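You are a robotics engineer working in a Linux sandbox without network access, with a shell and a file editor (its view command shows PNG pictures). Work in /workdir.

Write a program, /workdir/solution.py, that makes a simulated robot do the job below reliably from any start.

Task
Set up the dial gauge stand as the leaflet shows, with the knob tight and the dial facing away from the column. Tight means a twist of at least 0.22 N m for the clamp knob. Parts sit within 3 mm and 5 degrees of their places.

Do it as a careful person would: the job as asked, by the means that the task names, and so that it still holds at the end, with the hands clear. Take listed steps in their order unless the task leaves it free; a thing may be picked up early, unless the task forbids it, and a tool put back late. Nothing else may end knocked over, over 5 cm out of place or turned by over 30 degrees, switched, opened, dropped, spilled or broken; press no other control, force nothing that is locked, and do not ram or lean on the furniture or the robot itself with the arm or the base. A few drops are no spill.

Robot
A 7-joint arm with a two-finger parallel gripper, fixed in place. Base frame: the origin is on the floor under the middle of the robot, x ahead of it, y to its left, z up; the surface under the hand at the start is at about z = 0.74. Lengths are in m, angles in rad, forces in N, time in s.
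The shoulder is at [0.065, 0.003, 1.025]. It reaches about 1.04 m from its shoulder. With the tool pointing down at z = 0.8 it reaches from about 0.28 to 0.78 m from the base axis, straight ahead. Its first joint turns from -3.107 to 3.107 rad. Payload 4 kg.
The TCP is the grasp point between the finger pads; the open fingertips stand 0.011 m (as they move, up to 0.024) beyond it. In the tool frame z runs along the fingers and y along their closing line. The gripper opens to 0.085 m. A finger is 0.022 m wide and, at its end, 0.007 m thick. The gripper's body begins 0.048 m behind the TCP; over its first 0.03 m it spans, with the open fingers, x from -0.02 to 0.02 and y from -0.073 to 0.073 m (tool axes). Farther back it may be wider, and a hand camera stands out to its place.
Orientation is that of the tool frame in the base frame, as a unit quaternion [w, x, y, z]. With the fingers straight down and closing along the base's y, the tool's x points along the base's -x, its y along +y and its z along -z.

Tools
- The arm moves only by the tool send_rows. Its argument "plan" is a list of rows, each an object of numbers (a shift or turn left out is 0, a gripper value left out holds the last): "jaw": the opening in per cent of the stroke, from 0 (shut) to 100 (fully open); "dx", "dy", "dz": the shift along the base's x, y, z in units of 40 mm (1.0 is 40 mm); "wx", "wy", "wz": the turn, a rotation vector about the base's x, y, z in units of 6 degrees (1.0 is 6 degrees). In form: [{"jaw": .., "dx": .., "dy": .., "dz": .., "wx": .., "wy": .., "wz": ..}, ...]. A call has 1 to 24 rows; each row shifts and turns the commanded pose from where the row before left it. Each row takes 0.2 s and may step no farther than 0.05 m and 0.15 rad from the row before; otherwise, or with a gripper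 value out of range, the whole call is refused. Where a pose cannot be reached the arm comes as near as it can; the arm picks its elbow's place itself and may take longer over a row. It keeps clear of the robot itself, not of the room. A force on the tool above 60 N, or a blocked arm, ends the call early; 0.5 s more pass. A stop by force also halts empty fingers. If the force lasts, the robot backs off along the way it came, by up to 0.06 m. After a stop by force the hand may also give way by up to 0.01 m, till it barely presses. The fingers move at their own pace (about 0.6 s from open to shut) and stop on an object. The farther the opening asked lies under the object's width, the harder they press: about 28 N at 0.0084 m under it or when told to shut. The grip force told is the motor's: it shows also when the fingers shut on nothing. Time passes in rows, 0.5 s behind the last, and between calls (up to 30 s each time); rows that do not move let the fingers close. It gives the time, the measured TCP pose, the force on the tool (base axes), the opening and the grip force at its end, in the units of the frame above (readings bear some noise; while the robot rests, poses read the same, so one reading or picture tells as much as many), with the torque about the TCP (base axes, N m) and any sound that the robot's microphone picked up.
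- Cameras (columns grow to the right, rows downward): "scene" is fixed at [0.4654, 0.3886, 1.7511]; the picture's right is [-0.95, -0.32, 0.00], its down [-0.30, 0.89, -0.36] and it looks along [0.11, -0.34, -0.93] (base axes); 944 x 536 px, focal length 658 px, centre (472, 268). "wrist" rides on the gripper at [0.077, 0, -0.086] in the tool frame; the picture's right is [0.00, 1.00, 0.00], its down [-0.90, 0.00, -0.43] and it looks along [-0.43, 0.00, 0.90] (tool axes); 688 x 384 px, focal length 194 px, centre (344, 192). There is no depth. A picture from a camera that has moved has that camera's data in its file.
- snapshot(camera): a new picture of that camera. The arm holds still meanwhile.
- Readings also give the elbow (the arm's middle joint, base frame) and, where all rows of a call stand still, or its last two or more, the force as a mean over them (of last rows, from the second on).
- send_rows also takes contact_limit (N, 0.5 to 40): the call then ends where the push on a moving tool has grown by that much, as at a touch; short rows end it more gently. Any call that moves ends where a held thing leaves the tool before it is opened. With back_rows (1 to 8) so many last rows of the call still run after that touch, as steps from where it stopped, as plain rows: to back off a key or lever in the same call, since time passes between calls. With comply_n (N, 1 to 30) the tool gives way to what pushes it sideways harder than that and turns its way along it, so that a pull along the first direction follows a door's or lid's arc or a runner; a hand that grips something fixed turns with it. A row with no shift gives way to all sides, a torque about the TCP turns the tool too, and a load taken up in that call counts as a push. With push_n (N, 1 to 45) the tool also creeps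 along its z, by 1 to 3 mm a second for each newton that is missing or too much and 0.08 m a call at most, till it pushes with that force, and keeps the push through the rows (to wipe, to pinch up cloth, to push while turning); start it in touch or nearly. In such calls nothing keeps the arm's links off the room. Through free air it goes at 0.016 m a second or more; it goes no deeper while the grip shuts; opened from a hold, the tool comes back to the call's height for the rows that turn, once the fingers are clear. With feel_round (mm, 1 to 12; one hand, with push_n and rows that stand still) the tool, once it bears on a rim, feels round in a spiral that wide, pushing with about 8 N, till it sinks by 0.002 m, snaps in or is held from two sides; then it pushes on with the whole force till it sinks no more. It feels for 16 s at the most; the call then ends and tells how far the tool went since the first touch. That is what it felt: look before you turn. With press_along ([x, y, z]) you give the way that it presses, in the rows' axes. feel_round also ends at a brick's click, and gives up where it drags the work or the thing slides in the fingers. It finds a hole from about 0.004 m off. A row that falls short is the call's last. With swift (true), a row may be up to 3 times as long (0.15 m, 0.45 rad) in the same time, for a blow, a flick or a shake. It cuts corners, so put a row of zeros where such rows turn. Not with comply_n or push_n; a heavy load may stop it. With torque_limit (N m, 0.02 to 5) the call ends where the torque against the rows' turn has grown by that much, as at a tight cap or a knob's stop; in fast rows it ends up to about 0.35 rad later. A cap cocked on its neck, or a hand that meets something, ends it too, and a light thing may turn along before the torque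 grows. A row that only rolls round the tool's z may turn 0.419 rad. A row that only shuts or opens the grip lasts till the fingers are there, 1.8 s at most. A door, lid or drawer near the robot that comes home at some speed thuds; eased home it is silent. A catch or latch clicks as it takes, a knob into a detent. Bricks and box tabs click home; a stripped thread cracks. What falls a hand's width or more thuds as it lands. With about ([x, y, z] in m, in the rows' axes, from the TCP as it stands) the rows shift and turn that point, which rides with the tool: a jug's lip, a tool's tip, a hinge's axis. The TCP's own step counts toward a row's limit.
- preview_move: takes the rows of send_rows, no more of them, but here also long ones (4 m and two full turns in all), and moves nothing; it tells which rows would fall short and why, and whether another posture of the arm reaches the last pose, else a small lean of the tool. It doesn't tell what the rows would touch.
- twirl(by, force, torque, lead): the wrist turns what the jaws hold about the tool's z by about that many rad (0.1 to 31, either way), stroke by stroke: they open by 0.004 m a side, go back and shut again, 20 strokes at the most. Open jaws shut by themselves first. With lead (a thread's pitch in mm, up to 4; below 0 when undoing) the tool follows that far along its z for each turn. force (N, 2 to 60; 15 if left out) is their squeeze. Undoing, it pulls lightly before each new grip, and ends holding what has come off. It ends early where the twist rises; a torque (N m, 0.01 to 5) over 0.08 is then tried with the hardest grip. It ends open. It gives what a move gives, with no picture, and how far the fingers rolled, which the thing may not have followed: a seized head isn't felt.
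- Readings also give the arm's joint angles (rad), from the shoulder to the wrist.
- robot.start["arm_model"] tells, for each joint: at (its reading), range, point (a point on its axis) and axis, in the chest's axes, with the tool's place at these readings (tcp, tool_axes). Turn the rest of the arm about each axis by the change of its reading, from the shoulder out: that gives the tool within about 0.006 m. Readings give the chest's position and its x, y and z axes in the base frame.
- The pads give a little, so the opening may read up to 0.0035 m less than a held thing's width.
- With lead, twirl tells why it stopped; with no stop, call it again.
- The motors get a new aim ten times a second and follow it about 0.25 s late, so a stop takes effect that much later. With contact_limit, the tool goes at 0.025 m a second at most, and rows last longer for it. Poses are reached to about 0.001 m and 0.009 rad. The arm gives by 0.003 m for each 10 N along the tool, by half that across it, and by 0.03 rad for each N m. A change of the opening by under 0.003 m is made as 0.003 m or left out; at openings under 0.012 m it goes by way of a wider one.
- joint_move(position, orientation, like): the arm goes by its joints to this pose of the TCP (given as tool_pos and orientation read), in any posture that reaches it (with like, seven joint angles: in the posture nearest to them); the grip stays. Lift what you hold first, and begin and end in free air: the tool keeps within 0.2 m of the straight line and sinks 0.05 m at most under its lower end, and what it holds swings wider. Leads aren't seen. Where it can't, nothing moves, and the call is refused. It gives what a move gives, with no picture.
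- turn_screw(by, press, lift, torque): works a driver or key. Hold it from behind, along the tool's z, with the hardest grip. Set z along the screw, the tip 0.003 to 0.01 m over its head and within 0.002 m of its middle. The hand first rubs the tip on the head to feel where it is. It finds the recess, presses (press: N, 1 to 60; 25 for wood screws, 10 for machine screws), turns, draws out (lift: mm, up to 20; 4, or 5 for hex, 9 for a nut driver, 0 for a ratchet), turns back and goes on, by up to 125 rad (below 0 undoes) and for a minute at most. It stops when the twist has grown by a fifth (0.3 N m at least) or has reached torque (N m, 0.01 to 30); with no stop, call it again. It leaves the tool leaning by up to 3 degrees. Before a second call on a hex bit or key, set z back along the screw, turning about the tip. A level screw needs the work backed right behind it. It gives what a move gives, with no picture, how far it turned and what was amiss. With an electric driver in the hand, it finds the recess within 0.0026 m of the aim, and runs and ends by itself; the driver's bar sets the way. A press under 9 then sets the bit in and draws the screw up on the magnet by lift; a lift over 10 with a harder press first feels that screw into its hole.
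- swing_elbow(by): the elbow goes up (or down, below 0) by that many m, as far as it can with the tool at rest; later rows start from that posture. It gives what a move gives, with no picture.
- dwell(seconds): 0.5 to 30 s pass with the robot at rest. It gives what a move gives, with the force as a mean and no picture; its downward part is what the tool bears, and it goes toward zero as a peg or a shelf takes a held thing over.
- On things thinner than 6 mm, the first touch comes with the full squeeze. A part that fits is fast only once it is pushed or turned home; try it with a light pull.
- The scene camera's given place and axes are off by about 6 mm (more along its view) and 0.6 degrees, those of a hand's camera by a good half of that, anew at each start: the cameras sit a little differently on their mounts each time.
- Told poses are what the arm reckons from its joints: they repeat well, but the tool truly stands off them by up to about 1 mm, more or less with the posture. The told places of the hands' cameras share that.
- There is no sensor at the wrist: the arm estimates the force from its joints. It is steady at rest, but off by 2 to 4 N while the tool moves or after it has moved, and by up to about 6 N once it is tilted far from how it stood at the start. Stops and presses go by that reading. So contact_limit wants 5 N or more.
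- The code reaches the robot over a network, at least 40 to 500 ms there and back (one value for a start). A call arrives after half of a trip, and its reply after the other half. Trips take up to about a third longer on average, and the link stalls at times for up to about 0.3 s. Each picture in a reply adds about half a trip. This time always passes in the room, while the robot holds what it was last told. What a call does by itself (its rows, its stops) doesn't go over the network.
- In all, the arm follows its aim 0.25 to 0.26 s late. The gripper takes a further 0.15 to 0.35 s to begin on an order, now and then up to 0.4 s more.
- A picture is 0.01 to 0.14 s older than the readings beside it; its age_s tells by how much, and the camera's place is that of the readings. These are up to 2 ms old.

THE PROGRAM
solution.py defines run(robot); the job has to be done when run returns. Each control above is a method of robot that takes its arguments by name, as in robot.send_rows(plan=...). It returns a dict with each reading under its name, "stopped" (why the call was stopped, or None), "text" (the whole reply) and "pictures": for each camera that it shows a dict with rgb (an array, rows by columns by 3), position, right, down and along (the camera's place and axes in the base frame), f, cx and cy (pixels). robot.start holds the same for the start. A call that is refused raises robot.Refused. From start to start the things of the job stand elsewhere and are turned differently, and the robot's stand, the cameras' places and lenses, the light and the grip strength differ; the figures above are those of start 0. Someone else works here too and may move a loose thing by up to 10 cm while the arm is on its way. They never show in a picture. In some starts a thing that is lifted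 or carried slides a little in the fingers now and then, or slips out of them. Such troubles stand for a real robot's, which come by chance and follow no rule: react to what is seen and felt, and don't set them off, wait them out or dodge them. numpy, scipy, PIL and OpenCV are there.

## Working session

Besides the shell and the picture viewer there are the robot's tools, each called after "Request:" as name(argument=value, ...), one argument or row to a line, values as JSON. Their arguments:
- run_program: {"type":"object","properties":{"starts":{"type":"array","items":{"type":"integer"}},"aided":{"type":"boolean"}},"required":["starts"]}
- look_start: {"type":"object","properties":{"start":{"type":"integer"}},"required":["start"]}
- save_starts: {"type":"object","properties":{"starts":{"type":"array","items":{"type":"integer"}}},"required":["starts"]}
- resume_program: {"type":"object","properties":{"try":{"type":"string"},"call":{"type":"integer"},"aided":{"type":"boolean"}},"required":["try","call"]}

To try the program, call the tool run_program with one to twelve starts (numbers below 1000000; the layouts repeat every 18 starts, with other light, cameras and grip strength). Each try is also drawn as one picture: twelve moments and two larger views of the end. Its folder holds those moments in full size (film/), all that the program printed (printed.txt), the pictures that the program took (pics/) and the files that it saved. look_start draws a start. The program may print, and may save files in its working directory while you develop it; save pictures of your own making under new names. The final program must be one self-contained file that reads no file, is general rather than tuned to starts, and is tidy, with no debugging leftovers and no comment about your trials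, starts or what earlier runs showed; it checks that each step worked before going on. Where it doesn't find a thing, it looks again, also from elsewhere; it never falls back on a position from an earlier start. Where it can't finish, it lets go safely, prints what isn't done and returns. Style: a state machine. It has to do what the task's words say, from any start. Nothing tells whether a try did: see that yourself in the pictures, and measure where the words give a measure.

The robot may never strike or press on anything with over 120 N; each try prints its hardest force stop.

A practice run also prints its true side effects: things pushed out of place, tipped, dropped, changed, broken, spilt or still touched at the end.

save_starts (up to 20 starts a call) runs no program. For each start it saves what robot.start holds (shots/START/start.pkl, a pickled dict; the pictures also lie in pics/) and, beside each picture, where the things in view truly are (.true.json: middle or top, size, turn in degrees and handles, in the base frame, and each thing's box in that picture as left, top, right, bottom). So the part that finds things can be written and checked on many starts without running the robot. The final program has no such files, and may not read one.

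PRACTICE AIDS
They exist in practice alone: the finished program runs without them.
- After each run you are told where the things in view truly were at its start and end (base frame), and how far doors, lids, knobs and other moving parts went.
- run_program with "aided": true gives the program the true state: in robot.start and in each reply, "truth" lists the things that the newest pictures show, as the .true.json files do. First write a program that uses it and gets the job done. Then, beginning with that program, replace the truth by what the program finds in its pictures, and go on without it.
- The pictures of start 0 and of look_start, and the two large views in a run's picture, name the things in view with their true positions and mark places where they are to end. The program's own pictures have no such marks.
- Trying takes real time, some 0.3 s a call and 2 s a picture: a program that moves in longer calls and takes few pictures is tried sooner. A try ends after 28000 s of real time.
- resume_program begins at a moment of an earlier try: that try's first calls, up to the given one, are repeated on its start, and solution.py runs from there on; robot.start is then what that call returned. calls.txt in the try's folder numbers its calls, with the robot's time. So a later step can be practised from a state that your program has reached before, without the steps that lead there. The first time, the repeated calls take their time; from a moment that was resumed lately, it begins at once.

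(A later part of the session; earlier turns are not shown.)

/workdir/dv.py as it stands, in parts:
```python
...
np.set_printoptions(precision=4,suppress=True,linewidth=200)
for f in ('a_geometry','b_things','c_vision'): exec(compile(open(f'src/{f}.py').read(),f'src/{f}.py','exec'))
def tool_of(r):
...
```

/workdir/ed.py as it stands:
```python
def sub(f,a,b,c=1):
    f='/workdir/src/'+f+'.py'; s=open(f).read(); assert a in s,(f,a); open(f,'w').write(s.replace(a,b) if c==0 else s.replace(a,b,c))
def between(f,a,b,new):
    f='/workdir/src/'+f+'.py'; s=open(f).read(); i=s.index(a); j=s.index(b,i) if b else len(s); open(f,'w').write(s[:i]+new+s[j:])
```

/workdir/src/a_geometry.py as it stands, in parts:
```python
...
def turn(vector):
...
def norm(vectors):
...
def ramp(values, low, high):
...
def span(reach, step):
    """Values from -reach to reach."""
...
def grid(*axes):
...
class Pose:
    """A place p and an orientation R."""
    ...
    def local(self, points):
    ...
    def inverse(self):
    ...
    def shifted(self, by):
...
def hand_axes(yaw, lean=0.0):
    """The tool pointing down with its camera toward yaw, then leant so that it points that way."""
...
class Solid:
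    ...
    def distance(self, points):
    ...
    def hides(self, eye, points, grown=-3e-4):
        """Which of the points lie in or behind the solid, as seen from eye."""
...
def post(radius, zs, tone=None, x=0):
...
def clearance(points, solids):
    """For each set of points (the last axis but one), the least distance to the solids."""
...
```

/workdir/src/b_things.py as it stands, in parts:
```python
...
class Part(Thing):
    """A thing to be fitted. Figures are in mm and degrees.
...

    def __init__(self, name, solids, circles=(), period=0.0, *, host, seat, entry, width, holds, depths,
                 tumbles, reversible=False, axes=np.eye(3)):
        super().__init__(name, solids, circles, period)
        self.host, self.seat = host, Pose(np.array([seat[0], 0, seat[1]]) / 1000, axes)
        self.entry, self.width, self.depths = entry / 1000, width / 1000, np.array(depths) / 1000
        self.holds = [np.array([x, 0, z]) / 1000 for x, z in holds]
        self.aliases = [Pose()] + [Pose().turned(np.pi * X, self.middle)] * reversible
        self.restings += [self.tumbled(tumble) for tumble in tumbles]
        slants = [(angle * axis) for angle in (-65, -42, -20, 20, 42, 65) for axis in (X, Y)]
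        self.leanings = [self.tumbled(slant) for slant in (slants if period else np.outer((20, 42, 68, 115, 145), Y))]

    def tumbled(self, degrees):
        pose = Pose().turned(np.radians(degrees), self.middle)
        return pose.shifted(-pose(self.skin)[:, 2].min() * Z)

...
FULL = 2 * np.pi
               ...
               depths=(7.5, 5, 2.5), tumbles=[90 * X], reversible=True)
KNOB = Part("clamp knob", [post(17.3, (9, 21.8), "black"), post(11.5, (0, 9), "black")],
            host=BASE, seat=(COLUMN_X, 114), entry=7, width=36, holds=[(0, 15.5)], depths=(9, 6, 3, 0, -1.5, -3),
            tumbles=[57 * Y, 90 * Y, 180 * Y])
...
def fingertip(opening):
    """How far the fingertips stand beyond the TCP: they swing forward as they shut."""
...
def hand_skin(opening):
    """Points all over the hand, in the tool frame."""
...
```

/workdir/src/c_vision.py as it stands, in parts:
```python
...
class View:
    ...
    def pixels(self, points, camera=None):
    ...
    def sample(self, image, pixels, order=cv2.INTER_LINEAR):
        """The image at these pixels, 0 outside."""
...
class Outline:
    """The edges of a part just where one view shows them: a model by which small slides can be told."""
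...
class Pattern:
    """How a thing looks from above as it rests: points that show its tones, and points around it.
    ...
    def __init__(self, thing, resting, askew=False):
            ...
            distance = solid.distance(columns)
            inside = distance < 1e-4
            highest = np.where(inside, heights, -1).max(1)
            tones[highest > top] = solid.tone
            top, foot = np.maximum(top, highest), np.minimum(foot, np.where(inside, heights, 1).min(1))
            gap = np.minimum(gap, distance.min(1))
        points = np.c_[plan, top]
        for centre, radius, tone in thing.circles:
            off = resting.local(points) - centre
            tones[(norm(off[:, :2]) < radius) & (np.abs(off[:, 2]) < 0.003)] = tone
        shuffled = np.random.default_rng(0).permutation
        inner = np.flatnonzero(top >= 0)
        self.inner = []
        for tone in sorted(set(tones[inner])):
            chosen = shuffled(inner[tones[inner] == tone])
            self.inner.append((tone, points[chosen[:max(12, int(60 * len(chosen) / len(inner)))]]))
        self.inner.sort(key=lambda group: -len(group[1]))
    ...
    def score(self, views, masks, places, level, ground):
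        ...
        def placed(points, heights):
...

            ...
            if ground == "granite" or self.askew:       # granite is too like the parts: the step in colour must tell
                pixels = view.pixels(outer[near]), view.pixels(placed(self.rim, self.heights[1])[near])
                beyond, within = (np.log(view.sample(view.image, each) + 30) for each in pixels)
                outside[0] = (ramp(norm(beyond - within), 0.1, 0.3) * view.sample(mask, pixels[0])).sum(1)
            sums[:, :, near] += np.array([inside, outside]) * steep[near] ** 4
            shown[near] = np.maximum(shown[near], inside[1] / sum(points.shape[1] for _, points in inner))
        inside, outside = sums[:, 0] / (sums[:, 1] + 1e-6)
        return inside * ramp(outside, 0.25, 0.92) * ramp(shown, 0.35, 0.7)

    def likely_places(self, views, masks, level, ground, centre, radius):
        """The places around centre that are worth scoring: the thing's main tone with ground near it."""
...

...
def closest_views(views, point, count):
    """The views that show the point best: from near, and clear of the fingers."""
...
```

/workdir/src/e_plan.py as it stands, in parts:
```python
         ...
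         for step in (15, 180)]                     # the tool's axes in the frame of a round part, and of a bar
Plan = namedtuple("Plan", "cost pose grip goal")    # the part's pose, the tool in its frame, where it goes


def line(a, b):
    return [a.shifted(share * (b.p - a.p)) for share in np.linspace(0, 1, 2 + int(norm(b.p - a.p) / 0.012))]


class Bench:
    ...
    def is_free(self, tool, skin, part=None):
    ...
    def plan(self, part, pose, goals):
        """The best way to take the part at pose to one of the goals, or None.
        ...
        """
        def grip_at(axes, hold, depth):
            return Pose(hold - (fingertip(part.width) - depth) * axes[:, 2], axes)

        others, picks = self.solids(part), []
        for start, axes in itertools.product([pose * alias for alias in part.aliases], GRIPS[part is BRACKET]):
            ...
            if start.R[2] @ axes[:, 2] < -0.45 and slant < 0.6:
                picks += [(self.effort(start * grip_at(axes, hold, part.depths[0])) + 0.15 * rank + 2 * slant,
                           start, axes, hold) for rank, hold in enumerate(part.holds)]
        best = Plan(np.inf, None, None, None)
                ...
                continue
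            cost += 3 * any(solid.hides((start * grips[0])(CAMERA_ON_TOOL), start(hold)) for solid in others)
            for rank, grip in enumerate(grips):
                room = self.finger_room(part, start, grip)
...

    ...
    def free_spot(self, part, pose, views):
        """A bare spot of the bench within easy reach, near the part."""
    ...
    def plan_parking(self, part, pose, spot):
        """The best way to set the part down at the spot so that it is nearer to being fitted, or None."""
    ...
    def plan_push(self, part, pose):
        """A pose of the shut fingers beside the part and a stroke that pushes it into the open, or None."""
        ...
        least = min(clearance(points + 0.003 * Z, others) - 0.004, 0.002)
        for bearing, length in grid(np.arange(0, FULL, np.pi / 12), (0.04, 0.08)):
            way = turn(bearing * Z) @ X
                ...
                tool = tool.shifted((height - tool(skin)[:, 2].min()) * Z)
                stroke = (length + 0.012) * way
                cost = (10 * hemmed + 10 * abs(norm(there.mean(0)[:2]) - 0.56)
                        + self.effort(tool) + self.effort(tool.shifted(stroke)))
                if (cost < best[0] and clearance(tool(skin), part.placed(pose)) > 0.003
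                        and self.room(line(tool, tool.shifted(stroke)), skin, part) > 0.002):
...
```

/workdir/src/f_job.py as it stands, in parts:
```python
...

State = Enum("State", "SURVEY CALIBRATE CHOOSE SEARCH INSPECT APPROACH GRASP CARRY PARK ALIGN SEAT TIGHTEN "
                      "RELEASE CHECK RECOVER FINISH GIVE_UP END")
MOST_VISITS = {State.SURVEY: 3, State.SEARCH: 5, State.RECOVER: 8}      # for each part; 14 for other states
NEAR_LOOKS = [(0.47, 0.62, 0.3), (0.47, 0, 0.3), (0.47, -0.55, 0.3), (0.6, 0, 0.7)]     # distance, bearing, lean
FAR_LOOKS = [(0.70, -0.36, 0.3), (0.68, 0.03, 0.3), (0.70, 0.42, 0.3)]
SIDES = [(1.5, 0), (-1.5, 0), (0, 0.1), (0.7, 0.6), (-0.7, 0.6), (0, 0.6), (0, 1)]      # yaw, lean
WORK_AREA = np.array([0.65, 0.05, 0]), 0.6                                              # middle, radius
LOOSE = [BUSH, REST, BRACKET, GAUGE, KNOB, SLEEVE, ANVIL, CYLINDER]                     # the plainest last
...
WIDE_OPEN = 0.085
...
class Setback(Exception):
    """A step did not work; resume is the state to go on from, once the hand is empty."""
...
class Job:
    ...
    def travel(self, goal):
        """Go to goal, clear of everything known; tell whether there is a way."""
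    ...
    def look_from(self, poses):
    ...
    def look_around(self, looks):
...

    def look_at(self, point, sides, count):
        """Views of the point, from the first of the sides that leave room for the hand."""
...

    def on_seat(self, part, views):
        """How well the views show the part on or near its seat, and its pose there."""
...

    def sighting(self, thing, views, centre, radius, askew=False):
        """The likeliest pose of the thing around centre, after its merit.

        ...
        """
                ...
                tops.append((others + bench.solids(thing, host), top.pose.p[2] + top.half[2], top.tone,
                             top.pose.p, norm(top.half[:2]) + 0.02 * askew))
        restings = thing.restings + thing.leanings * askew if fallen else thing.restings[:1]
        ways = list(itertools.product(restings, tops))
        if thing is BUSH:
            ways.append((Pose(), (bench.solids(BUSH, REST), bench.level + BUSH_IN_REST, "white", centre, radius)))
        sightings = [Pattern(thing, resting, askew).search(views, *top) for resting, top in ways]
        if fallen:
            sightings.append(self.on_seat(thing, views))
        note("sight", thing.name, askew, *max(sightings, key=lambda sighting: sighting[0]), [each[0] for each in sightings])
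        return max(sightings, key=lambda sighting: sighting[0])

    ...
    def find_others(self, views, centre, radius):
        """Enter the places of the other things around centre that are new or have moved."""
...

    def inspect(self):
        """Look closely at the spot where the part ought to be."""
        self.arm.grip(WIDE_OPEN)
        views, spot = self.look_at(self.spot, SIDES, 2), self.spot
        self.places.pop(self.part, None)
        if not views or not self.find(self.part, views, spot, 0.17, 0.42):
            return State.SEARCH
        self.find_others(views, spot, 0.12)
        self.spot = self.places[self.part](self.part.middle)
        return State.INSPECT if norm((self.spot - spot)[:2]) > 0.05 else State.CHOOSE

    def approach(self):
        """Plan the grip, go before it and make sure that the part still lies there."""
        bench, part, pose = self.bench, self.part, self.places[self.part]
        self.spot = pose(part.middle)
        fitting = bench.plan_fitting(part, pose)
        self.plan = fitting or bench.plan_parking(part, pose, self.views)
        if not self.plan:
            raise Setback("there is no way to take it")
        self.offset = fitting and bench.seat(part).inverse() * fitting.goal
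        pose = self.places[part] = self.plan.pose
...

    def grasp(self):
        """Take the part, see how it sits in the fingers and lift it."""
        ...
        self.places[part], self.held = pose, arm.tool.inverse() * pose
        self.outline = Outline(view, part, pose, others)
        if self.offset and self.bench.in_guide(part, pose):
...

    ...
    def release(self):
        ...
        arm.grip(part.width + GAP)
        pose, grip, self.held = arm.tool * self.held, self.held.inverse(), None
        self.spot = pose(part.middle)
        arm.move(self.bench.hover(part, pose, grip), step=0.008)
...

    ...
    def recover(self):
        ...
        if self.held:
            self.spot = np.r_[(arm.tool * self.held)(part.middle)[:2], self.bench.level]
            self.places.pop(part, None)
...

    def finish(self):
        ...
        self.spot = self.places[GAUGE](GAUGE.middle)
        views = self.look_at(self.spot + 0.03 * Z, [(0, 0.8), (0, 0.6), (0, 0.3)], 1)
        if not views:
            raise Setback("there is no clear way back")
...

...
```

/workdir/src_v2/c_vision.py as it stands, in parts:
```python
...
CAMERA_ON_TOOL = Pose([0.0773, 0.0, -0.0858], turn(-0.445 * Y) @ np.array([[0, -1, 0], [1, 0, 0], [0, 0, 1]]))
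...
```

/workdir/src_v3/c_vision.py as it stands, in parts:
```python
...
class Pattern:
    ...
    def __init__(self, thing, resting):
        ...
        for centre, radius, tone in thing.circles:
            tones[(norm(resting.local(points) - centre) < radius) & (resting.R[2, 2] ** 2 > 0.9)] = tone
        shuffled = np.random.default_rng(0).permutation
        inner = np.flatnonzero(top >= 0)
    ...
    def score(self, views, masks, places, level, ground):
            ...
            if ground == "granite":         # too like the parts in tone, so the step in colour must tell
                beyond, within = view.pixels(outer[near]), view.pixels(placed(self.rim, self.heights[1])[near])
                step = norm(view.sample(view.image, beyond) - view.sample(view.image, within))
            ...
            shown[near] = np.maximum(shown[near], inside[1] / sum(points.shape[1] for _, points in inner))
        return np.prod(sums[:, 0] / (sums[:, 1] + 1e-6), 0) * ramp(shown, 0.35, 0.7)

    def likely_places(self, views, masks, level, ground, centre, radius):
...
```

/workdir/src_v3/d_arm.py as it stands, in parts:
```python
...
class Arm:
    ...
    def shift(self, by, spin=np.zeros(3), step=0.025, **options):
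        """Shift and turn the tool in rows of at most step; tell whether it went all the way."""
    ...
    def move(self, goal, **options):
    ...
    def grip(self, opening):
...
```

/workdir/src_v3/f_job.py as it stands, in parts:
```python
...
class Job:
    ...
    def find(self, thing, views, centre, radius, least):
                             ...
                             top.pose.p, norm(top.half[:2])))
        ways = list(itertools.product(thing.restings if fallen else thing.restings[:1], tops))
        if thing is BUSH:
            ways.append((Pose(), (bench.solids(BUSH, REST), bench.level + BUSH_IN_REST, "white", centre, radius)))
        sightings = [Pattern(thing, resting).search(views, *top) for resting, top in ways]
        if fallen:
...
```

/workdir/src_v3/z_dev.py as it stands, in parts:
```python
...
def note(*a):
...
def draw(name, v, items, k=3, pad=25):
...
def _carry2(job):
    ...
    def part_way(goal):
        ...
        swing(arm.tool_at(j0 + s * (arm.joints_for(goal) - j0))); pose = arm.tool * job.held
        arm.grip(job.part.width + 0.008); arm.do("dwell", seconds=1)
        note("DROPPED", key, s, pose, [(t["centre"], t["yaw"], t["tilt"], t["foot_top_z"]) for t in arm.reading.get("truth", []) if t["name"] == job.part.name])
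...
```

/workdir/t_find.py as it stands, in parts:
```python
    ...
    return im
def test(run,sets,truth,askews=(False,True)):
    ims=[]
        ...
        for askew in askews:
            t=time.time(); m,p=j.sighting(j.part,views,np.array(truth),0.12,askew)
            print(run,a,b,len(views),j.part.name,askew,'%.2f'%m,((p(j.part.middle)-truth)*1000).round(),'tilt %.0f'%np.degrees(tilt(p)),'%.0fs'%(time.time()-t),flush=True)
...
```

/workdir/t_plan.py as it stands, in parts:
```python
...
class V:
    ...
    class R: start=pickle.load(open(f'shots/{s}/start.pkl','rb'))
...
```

View /workdir/v/m.png

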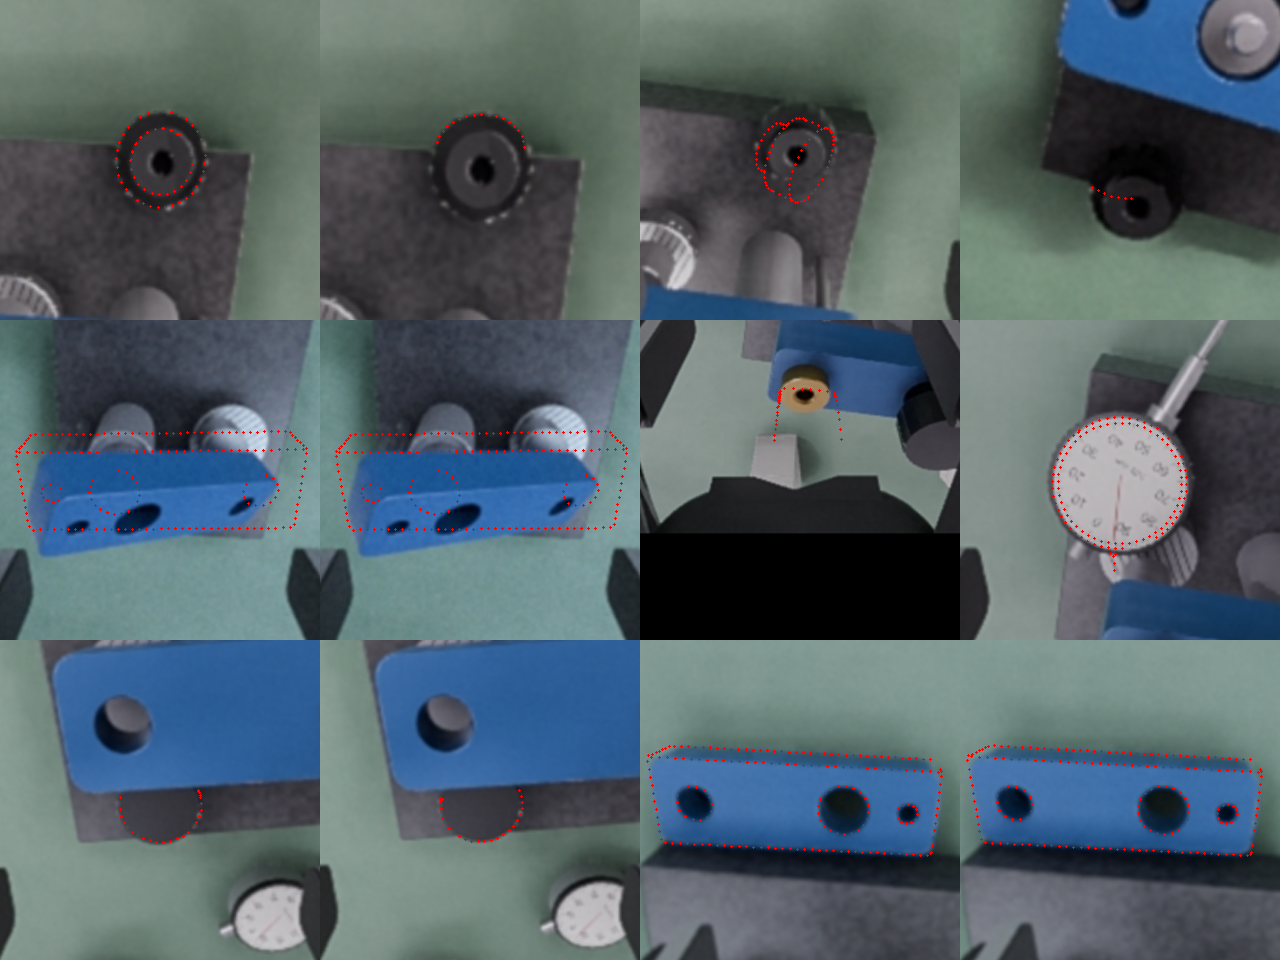

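```bash
cd /workdir && cat /tmp/r1.txt; cat > /tmp/e3.py <<'EOF'
import sys; sys.path.insert(0,'/workdir')
from ed import *
import shutil; shutil.copy('/workdir/src_v3/c_vision.py','/workdir/src/c_vision.py')
sub('c_vision','''            tones[(norm(resting.local(points) - centre) < radius) & (resting.R[2, 2] ** 2 > 0.9)] = tone
''','''            off = resting.local(points) - centre
            tones[(norm(off[:, :2]) < radius) & (np.abs(off[:, 2]) < 0.001)] = tone
''')
between('c_vision','''                beyond, within = view.pixels(outer''','''            sums[:, :, near] +=''','''                pixels = view.pixels(outer[near]), view.pixels(placed(self.rim, self.heights[1])[near])
                beyond, within = (np.log(view.sample(view.image, each) + 30) for each in pixels)
                outside[0] = (ramp(norm(beyond - within), 0.1, 0.3) * view.sample(mask, pixels[0])).sum(1)
''')
sub('c_vision','''        return np.prod(sums[:, 0] / (sums[:, 1] + 1e-6), 0) * ramp(shown, 0.35, 0.7)
''','''        inside, outside = sums[:, 0] / (sums[:, 1] + 1e-6)
        return inside * ramp(outside, 0.25, 0.92) * ramp(shown, 0.35, 0.7)
''')
sub('f_job','centre, radius, askew=False):','centre, radius):')
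sub('f_job',' + 0.02 * askew','')
sub('f_job','''        restings = thing.restings + thing.leanings * askew if fallen else thing.restings[:1]
        ways = list(itertools.product(restings, tops))
''','''        ways = list(itertools.product(thing.restings if fallen else thing.restings[:1], tops))
''')
sub('f_job','Pattern(thing, resting, askew)','Pattern(thing, resting)')
sub('f_job','thing.name, askew, *max','thing.name, *max')
between('b_things','        slants = [(angle','\n    def tumbled','')
sub('b_things','''circles=(), period=0.0, *, host''','''circles=(), period=0.0, *, host''')
sub('b_things','''KNOB = Part("clamp knob", [post(17.3, (9, 21.8), "black"), post(11.5, (0, 9), "black")],
''','''KNOB = Part("clamp knob", [post(17.3, (9, 21.8), "black"), post(11.5, (0, 9), "black")], [(0, 0, 3.6, "hole")],
''')
sub('f_job','''"SURVEY CALIBRATE CHOOSE SEARCH INSPECT APPROACH GRASP CARRY PARK ALIGN SEAT TIGHTEN "
                      "RELEASE''','''"SURVEY CALIBRATE CHOOSE SEARCH INSPECT APPROACH PUSH GRASP CARRY PARK ALIGN SEAT "
                      "TIGHTEN RELEASE''')
sub('f_job','''SIDES = [(1.5, 0), (-1.5, 0), (0, 0.1), (0.7, 0.6), (-0.7, 0.6), (0, 0.6), (0, 1)]      # yaw, lean
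''','''SIDES = [(1.5, 0), (-1.5, 0), (0, 0.1), (0.7, 0.6), (-0.7, 0.6), (2.5, 0), (-2.5, 0), (0, 0.6), (0, 1)]   # yaw, lean
''')
between('f_job','    def look_at(self','    def on_seat','''    def stands_for(self, point, sides):
        """Poses from which to look at the point: one for each side that has room, unhindered ones first."""
        poses, skin, solids = [], hand_skin(self.arm.opening), self.bench.solids(self.part)
        for yaw, lean in sides:
            axes = hand_axes(np.arctan2(point[1], point[0]) + yaw, lean)
            tools = [Pose(point - distance * axes[:, 2], axes) for distance in (0.1, 0.13, 0.17, 0.22)]
            poses += [tool for tool in tools if self.bench.is_free(tool, skin)][:1]
        return sorted(poses, key=lambda tool: any(solid.hides(tool(CAMERA_ON_TOOL), point) for solid in solids))

''')
between('f_job','    def inspect(self','    def approach','''    def inspect(self):
        """Look closely at the spot where the part ought to be, from more sides as long as doubt remains."""
        self.arm.grip(WIDE_OPEN)
        stands, views = self.stands_for(self.spot, SIDES), []
        self.places.pop(self.part, None)
        for first, least in ((0, 0.6), (2, 0.5), (4, 0.35)):
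            views += self.look_from(stands[first:first + 2])
            merit, pose = self.sighting(self.part, views, self.spot, 0.17) if views else (0, None)
            if merit > 0.35 and norm((pose(self.part.middle) - self.spot)[:2]) > 0.05 + 0.05 * (merit > 0.7):
                self.spot = pose(self.part.middle)
                return State.INSPECT
            if merit > least:
                draw("find", closest_views(views, pose.p, 1)[0], [(self.part, pose)])
                self.places[self.part] = pose
                self.find_others(views, self.spot, 0.12)
                return State.CHOOSE
        return State.SEARCH

''')
sub('f_job','''bench.plan_parking(part, pose, self.views)
        if not self.plan:
            raise Setback("there is no way to take it")
''','''bench.plan_parking(part, pose, bench.free_spot(part, pose, self.views))
        if not self.plan:
            return State.PUSH
''')
sub('f_job','''    def grasp(self):''','''    def push(self):
        """Push a part that the fingers cannot take where it lies out into the open."""
        arm, push = self.arm, self.bench.plan_push(self.part, self.places[self.part])
        if not push:
            raise Setback("there is no way to take it")
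        tool, stroke = push
        note("push", tool, stroke * 1000)
        arm.grip(0)
        if not self.travel(tool):
            raise Setback("there is no clear way to it")
        arm.shift(stroke, step=0.003, contact_limit=10)
        self.spot = self.spot + (arm.aim.p - tool.p)
        arm.move(tool, step=0.008)
        self.places.pop(self.part)
        self.look_around(NEAR_LOOKS[1:2])
        return State.INSPECT

    def grasp(self):''')
sub('f_job','self.outline = Outline(view, part, pose, others)','self.outline = Outline(view, part, pose, others) if share > 0.4 else part')
sub('f_job','[:2], self.bench.level]','[:2], self.bench.level + 0.045]')
sub('f_job','''        views = self.look_at(self.spot + 0.03 * Z, [(0, 0.8), (0, 0.6), (0, 0.3)], 1)
''','''        views = self.look_from(self.stands_for(self.spot + 0.03 * Z, [(0, 0.8), (0, 0.6), (0, 0.3)])[:1])
''')
EOF
python /tmp/e3.py; sed -i 's/,0.12,askew)/,0.12)/; s/askews=(False,True)/askews=(False,)/' t_find.py; grep -n "fit(\[view\], part, pose" -B3 -A8 src/f_job.py | head -30; ps aux | grep t_rec | head
```

```text
clamp knob 0 {'F': 7} 0.1s each
clamp knob 57 {'F': 3, 'P0F': 2, '-NONE s4 [0.05 0.03 0.06]': 1} 1.4s each
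clamp knob 90 {'P0F': 7} 1.3s each
clamp knob 180 {'P180P90P0F': 4, 'P90P0F': 2} 7.6s each
flanged bush 0 {'F': 5, '-NONE s15 [ 0.1  -0.21  0.02]': 1} 0.3s each
flanged bush 79 {'P0F': 1, 'F': 2, 'SP0F': 1} 1.2s each
flanged bush 180 {'-NONE s2 [-0.01 -0.12  0.  ]': 1, 'P179SP179SP179-LONG s11 [-0.09 -0.26  0.06]': 1, 'P180SP180SP180-LONG s12 [-0.01 -0.11  0.  ]': 1, 'P179SP179SS-LONG s6 [-0.01 -0.14  0.  ]': 1, 'SP180SSS-LONG s14 [-0.05 -0.25  0.  ]': 1, '-NONE s2 [-0.02 -0.1   0.  ]': 1} 11.1s each
334-        self.held = self.plan.grip.inverse()
335-        self.check_hold()
336-        view, others = arm.look(), self.bench.solids(part)
337:        pose, share = fit([view], part, pose, [0.002, 0.002, 0, 0, 0, 0.05 * part.shows_yaw(pose)], blockers=others)
338-        draw("grasp", view, [(part, pose)])
339-        note("grasped", share, arm.opening, ((arm.tool.inverse() * pose).p - self.held.p) * 1000, np.degrees(turn_vector(pose.R @ (arm.tool * self.held).R.T)))
340-        self.places[part], self.held = pose, arm.tool.inverse() * pose
341-        self.outline = Outline(view, part, pose, others) if share > 0.4 else part
342-        if self.offset and self.bench.in_guide(part, pose):
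343-            if part.period:
344-                arm.move(arm.aim.turned(turn_vector(self.goal().R @ pose.R.T) * Z, pose(part.holds[0])), step=0.002)
345-            return State.SEAT
agent     5321  0.0  0.0   4320  2672 ?        S    08:43   0:00 grep t_rec
```

```bash
cd /workdir && grep -n "width\|holds" src/[a-f]*.py | grep -v "half_width\|\"width\""
```

```text
src/b_things.py:42:    take it by its width at one of the holds (x, z), with their tips one of the depths beyond that.
src/b_things.py:46:    def __init__(self, name, solids, circles=(), period=0.0, *, host, seat, entry, width, holds, depths,
src/b_things.py:50:        self.entry, self.width, self.depths = entry / 1000, width / 1000, np.array(depths) / 1000
src/b_things.py:51:        self.holds = [np.array([x, 0, z]) / 1000 for x, z in holds]
src/b_things.py:76:             host=BASE, seat=(STUB_X, 40), entry=8, width=44, holds=[(0, 7)], depths=(4.5, 3, 1.5, 0, -1.5),
src/b_things.py:79:                host=BASE, seat=(STUB_X, 54), entry=0, width=25, holds=[(0, 10), (0, 14)], depths=(6.5, 4, 2, 0),
src/b_things.py:82:              host=BASE, seat=(COLUMN_X, 40), entry=73, width=32, holds=[(0, 36), (0, 26)], depths=(12, 8, 4),
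src/b_things.py:86:               host=BASE, seat=(COLUMN_X, 92), entry=21, width=36, holds=[(x, 11) for x in (-8, -20, 8, -35, -50)],
src/b_things.py:89:            host=BASE, seat=(COLUMN_X, 114), entry=7, width=36, holds=[(0, 15.5)], depths=(9, 6, 3, 0, -1.5, -3),
src/b_things.py:92:            host=BRACKET, seat=(-60, 2), entry=20, width=22, holds=[(0, 24)], depths=(2, 0.5, -1),
src/b_things.py:97:    host=BRACKET, seat=(-50.5, 62), entry=48, width=55.4, holds=[(0, 10)], depths=(7, 5, 3, 1),
src/c_vision.py:117:    spread tells how far the pose may be off in the six ways of frame (0 holds one fast). With
src/e_plan.py:39:        off = pose(part.holds[0]) - self.seat(part)(part.holds[0])
src/e_plan.py:90:        return self.arm.eased(pose * grip * Pose((nearest - 0.012 - fingertip(part.width + GAP)) * Z))
src/e_plan.py:97:        tool, skin = pose * grip, hand_skin(part.width + GAP)
src/e_plan.py:98:        room = self.room([tool], hand_skin(part.width), part)
src/e_plan.py:110:            return Pose(hold - (fingertip(part.width) - depth) * axes[:, 2], axes)
src/e_plan.py:117:                           start, axes, hold) for rank, hold in enumerate(part.holds)]
src/f_job.py:73:    def holds_part(self):
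src/f_job.py:74:        return abs(self.arm.opening - self.part.width) < 0.005 and self.arm.reading["finger_force"] > 5
src/f_job.py:77:        if not self.holds_part():
src/f_job.py:105:        others, frame = self.bench.solids(part), Pose(seat(part.holds[0]))
src/f_job.py:181:        hold = min(part.holds, key=lambda each: norm(self.held(each)))
src/f_job.py:295:        self.arm.grip(part.width + GAP)
src/f_job.py:344:                arm.move(arm.aim.turned(turn_vector(self.goal().R @ pose.R.T) * Z, pose(part.holds[0])), step=0.002)
src/f_job.py:430:        arm.grip(part.width + GAP)
src/f_job.py:454:        if self.held and self.holds_part():
src/f_job.py:466:            arm.grip(part.width + GAP)
src/f_job.py:489:        if self.held and self.holds_part():
src/f_job.py:492:            arm.grip(self.part.width + GAP)
```

```bash
cd /workdir && cat > /tmp/e4.py <<'EOF'
import sys,re; sys.path.insert(0,'/workdir')
from ed import *
sub('b_things','''take it by its width at one of the holds (x, z), with their tips one of the depths beyond that.''','''take it at one of the holds (x, z, width), with their tips one of the depths beyond that.''')
sub('b_things','entry, width, holds, depths,\n                 tumbles, reversible','entry, holds, depths, tumbles,\n                 reversible')
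sub('b_things','self.entry, self.width, self.depths = entry / 1000, width / 1000, np.array(depths) / 1000','self.entry, self.depths = entry / 1000, np.array(depths) / 1000')
sub('b_things','''for x, z in holds]
''','''for x, z, _ in holds]
        self.widths = [width / 1000 for _, _, width in holds]
''')
sub('b_things','width=44, holds=[(0, 7)]','holds=[(0, 7, 44)]')
sub('b_things','width=25, holds=[(0, 10), (0, 14)]','holds=[(0, 10, 25), (0, 14, 25)]')
sub('b_things','width=32, holds=[(0, 36), (0, 26)]','holds=[(0, 36, 32), (0, 26, 32)]')
sub('b_things','width=36, holds=[(x, 11) for','holds=[(x, 11, 36) for')
sub('b_things','width=36, holds=[(0, 15.5)]','holds=[(0, 15.5, 36)]')
sub('b_things','width=22, holds=[(0, 24)]','holds=[(0, 24, 22), (0, 7, 14)]')
sub('b_things','width=55.4, holds=[(0, 10)]','holds=[(0, 10, 55.4)]')
sub('e_plan','''

def line(a, b):''','''

class Grip(Pose):
    """The tool in the frame of a part, which is as wide as width between the fingers."""

    def __init__(self, pose, width):
        super().__init__(pose.p, pose.R)
        self.width = width


def line(a, b):''')
sub('e_plan',"# the part's pose, the tool in its frame, where it goes","# where the part is, how it is taken, where it goes")
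sub('e_plan','''        def grip_at(axes, hold, depth):
            return Pose(hold - (fingertip(part.width) - depth) * axes[:, 2], axes)
''','''        def grip_at(axes, hold, depth):
            width = part.widths[hold]
            return Grip(Pose(part.holds[hold] - (fingertip(width) - depth) * axes[:, 2], axes), width)
''')
sub('e_plan','''+ 0.15 * rank + 2 * slant,
                           start, axes, hold) for rank, hold in enumerate(part.holds)]''','''+ 0.15 * hold + 2 * slant,
                           start, axes, hold) for hold in range(len(part.holds))]''')
sub('e_plan','''            cost += 3 * any(solid.hides((start * grips[0])(CAMERA_ON_TOOL), start(hold)) for solid in others)
''','''            eye = (start * grips[0])(CAMERA_ON_TOOL)
            cost += 3 * any(solid.hides(eye, start(part.holds[hold])) for solid in others)
''')
sub('e_plan','part.width +','grip.width +',0); sub('e_plan','hand_skin(part.width)','hand_skin(grip.width)')
sub('f_job','self.part.width','self.plan.grip.width',0); sub('f_job','part.width','self.plan.grip.width',0)
sub('f_job','''        pose, grip, self.held = arm.tool * self.held, self.held.inverse(), None
''','''        pose, grip, self.held = arm.tool * self.held, Grip(self.held.inverse(), self.plan.grip.width), None
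''')
sub('z_dev','job.part.width','job.plan.grip.width')
between('e_plan','        for bearing, length in grid(','                stroke = (length','''        for bearing, length in grid(np.arange(0, FULL, np.pi / 12), (0.02, 0.04, 0.08)):
            way = turn(bearing * Z) @ X
            swept = np.vstack([points + 0.003 * Z + share * length * way for share in (0.3, 0.6, 1)])
            if clearance(swept, others) < least or (on_edge and 0.1 < abs(way @ pose.R[:, 2]) < 0.95):
                continue
            there = points + length * way
            hemmed = np.max([ramp(-solid.distance(there), -0.04, 0) for solid in others], 0).mean()
            behind = points[np.abs((points - middle) @ np.cross(Z, way)) < 0.012] - middle
            tip = middle + ((behind @ way).min() - 0.016) * way
            for yaw, lean in grid(bearing + np.arange(4) * np.pi / 2, span(0.9, 0.45)):
                axes = hand_axes(yaw, lean)
                tool = Pose(tip - fingertip(0) * axes[:, 2], axes)
                tool = tool.shifted((height - tool(skin)[:, 2].min()) * Z)
''')
sub('e_plan','(length + 0.012) * way','(length + 0.008) * way')
sub('e_plan','part.placed(pose)) > 0.003','part.placed(pose)) > 0.002')
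EOF
python /tmp/e4.py; sed -i 's/fingertip(part.width)/fingertip(g.width)/' t_plan.py; sed -i 's/1-.012/1-.008/' t_rec.py; (timeout 500 python t_rec.py 1 10 bush knob > /tmp/r1.txt 2>&1 &) ; timeout 500 python t_rec.py 2 12 bracket anvil cylinder sleeve; cat /tmp/r1.txt
```

```text
grooved anvil 0 {'F': 9} 0.1s each
grooved anvil 90 {'F': 5, 'P0F': 2, 'P90F': 3} 1.9s each
grooved anvil 180 {'P90F': 9, 'P180P90F': 1} 5.9s each
setting cylinder 0 {'F': 11} 0.4s each
setting cylinder 90 {'F': 6, 'P90F': 1, 'P0F': 2} 1.1s each
height sleeve 0 {'F': 11} 0.2s each
height sleeve 90 {'P0F': 2, 'SF': 1, 'F': 3} 1.1s each
gauge bracket 0 {'F': 10} 0.1s each
gauge bracket 90 {'SSSSS-LONG s2 [-0.17  0.17  0.02]': 1, 'SSSSS-LONG s2 [-0.16  0.14  0.02]': 1, 'SSSSS-LONG s6 [0.03 0.34 0.02]': 1, 'SSSSS-LONG s0 [0.   0.15 0.02]': 1, 'SSSSS-LONG s14 [0.1  0.3  0.02]': 1, 'SSSSS-LONG s12 [0.01 0.17 0.02]': 1, 'SSSSS-LONG s2 [-0.06  0.04  0.06]': 1, 'SSSSS-LONG s0 [-0.02  0.17  0.02]': 1} 2.1s each
clamp knob 0 {'F': 8} 0.1s each
clamp knob 57 {'SP0F': 1, 'F': 2, 'SF': 1, '-NONE s4 [0.09 0.02 0.02]': 1, 'P0F': 1} 1.8s each
clamp knob 90 {'P0F': 3, 'P57F': 4, 'SP57F': 1} 1.4s each
clamp knob 180 {'P90P0F': 3, 'P180P90P0F': 3, 'P179P90P0F': 1} 6.2s each
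flanged bush 0 {'-NONE s14 [ 0.02 -0.24  0.02]': 1, 'F': 6} 1.1s each
flanged bush 79 {'SP78F': 2, 'F': 2, 'P78F': 2, '-NONE s2 [-0.02 -0.1   0.01]': 1} 4.4s each
```

```bash
cd /workdir && python - <<'EOF'
from ed import *
sub('e_plan','''            if clearance(swept, others) < least or (on_edge and 0.1 < abs(way @ pose.R[:, 2]) < 0.95):
''','''            if clearance(swept, others) < least:
''')
sub('e_plan','''            hemmed = np.max([ramp(-solid.distance(there), -0.04, 0) for solid in others], 0).mean()
''','''            hemmed = np.max([ramp(-solid.distance(there), -0.04, 0) for solid in others], 0).mean()
            hemmed += on_edge * (1 - abs(way @ pose.R[:, 2]))
''')
EOF
cat /tmp/r1.txt | tail -1; DROP="gauge=.6,bush=.6,knob=.5,bracket=.4,sleeve=.3,cylinder=.3,anvil=.3" python build.py dev; python -m pyflakes solution.py 2>/dev/null | head
```

```text
flanged bush 79 {'SP78F': 2, 'F': 2, 'P78F': 2, '-NONE s2 [-0.02 -0.1   0.01]': 1} 4.4s each
```

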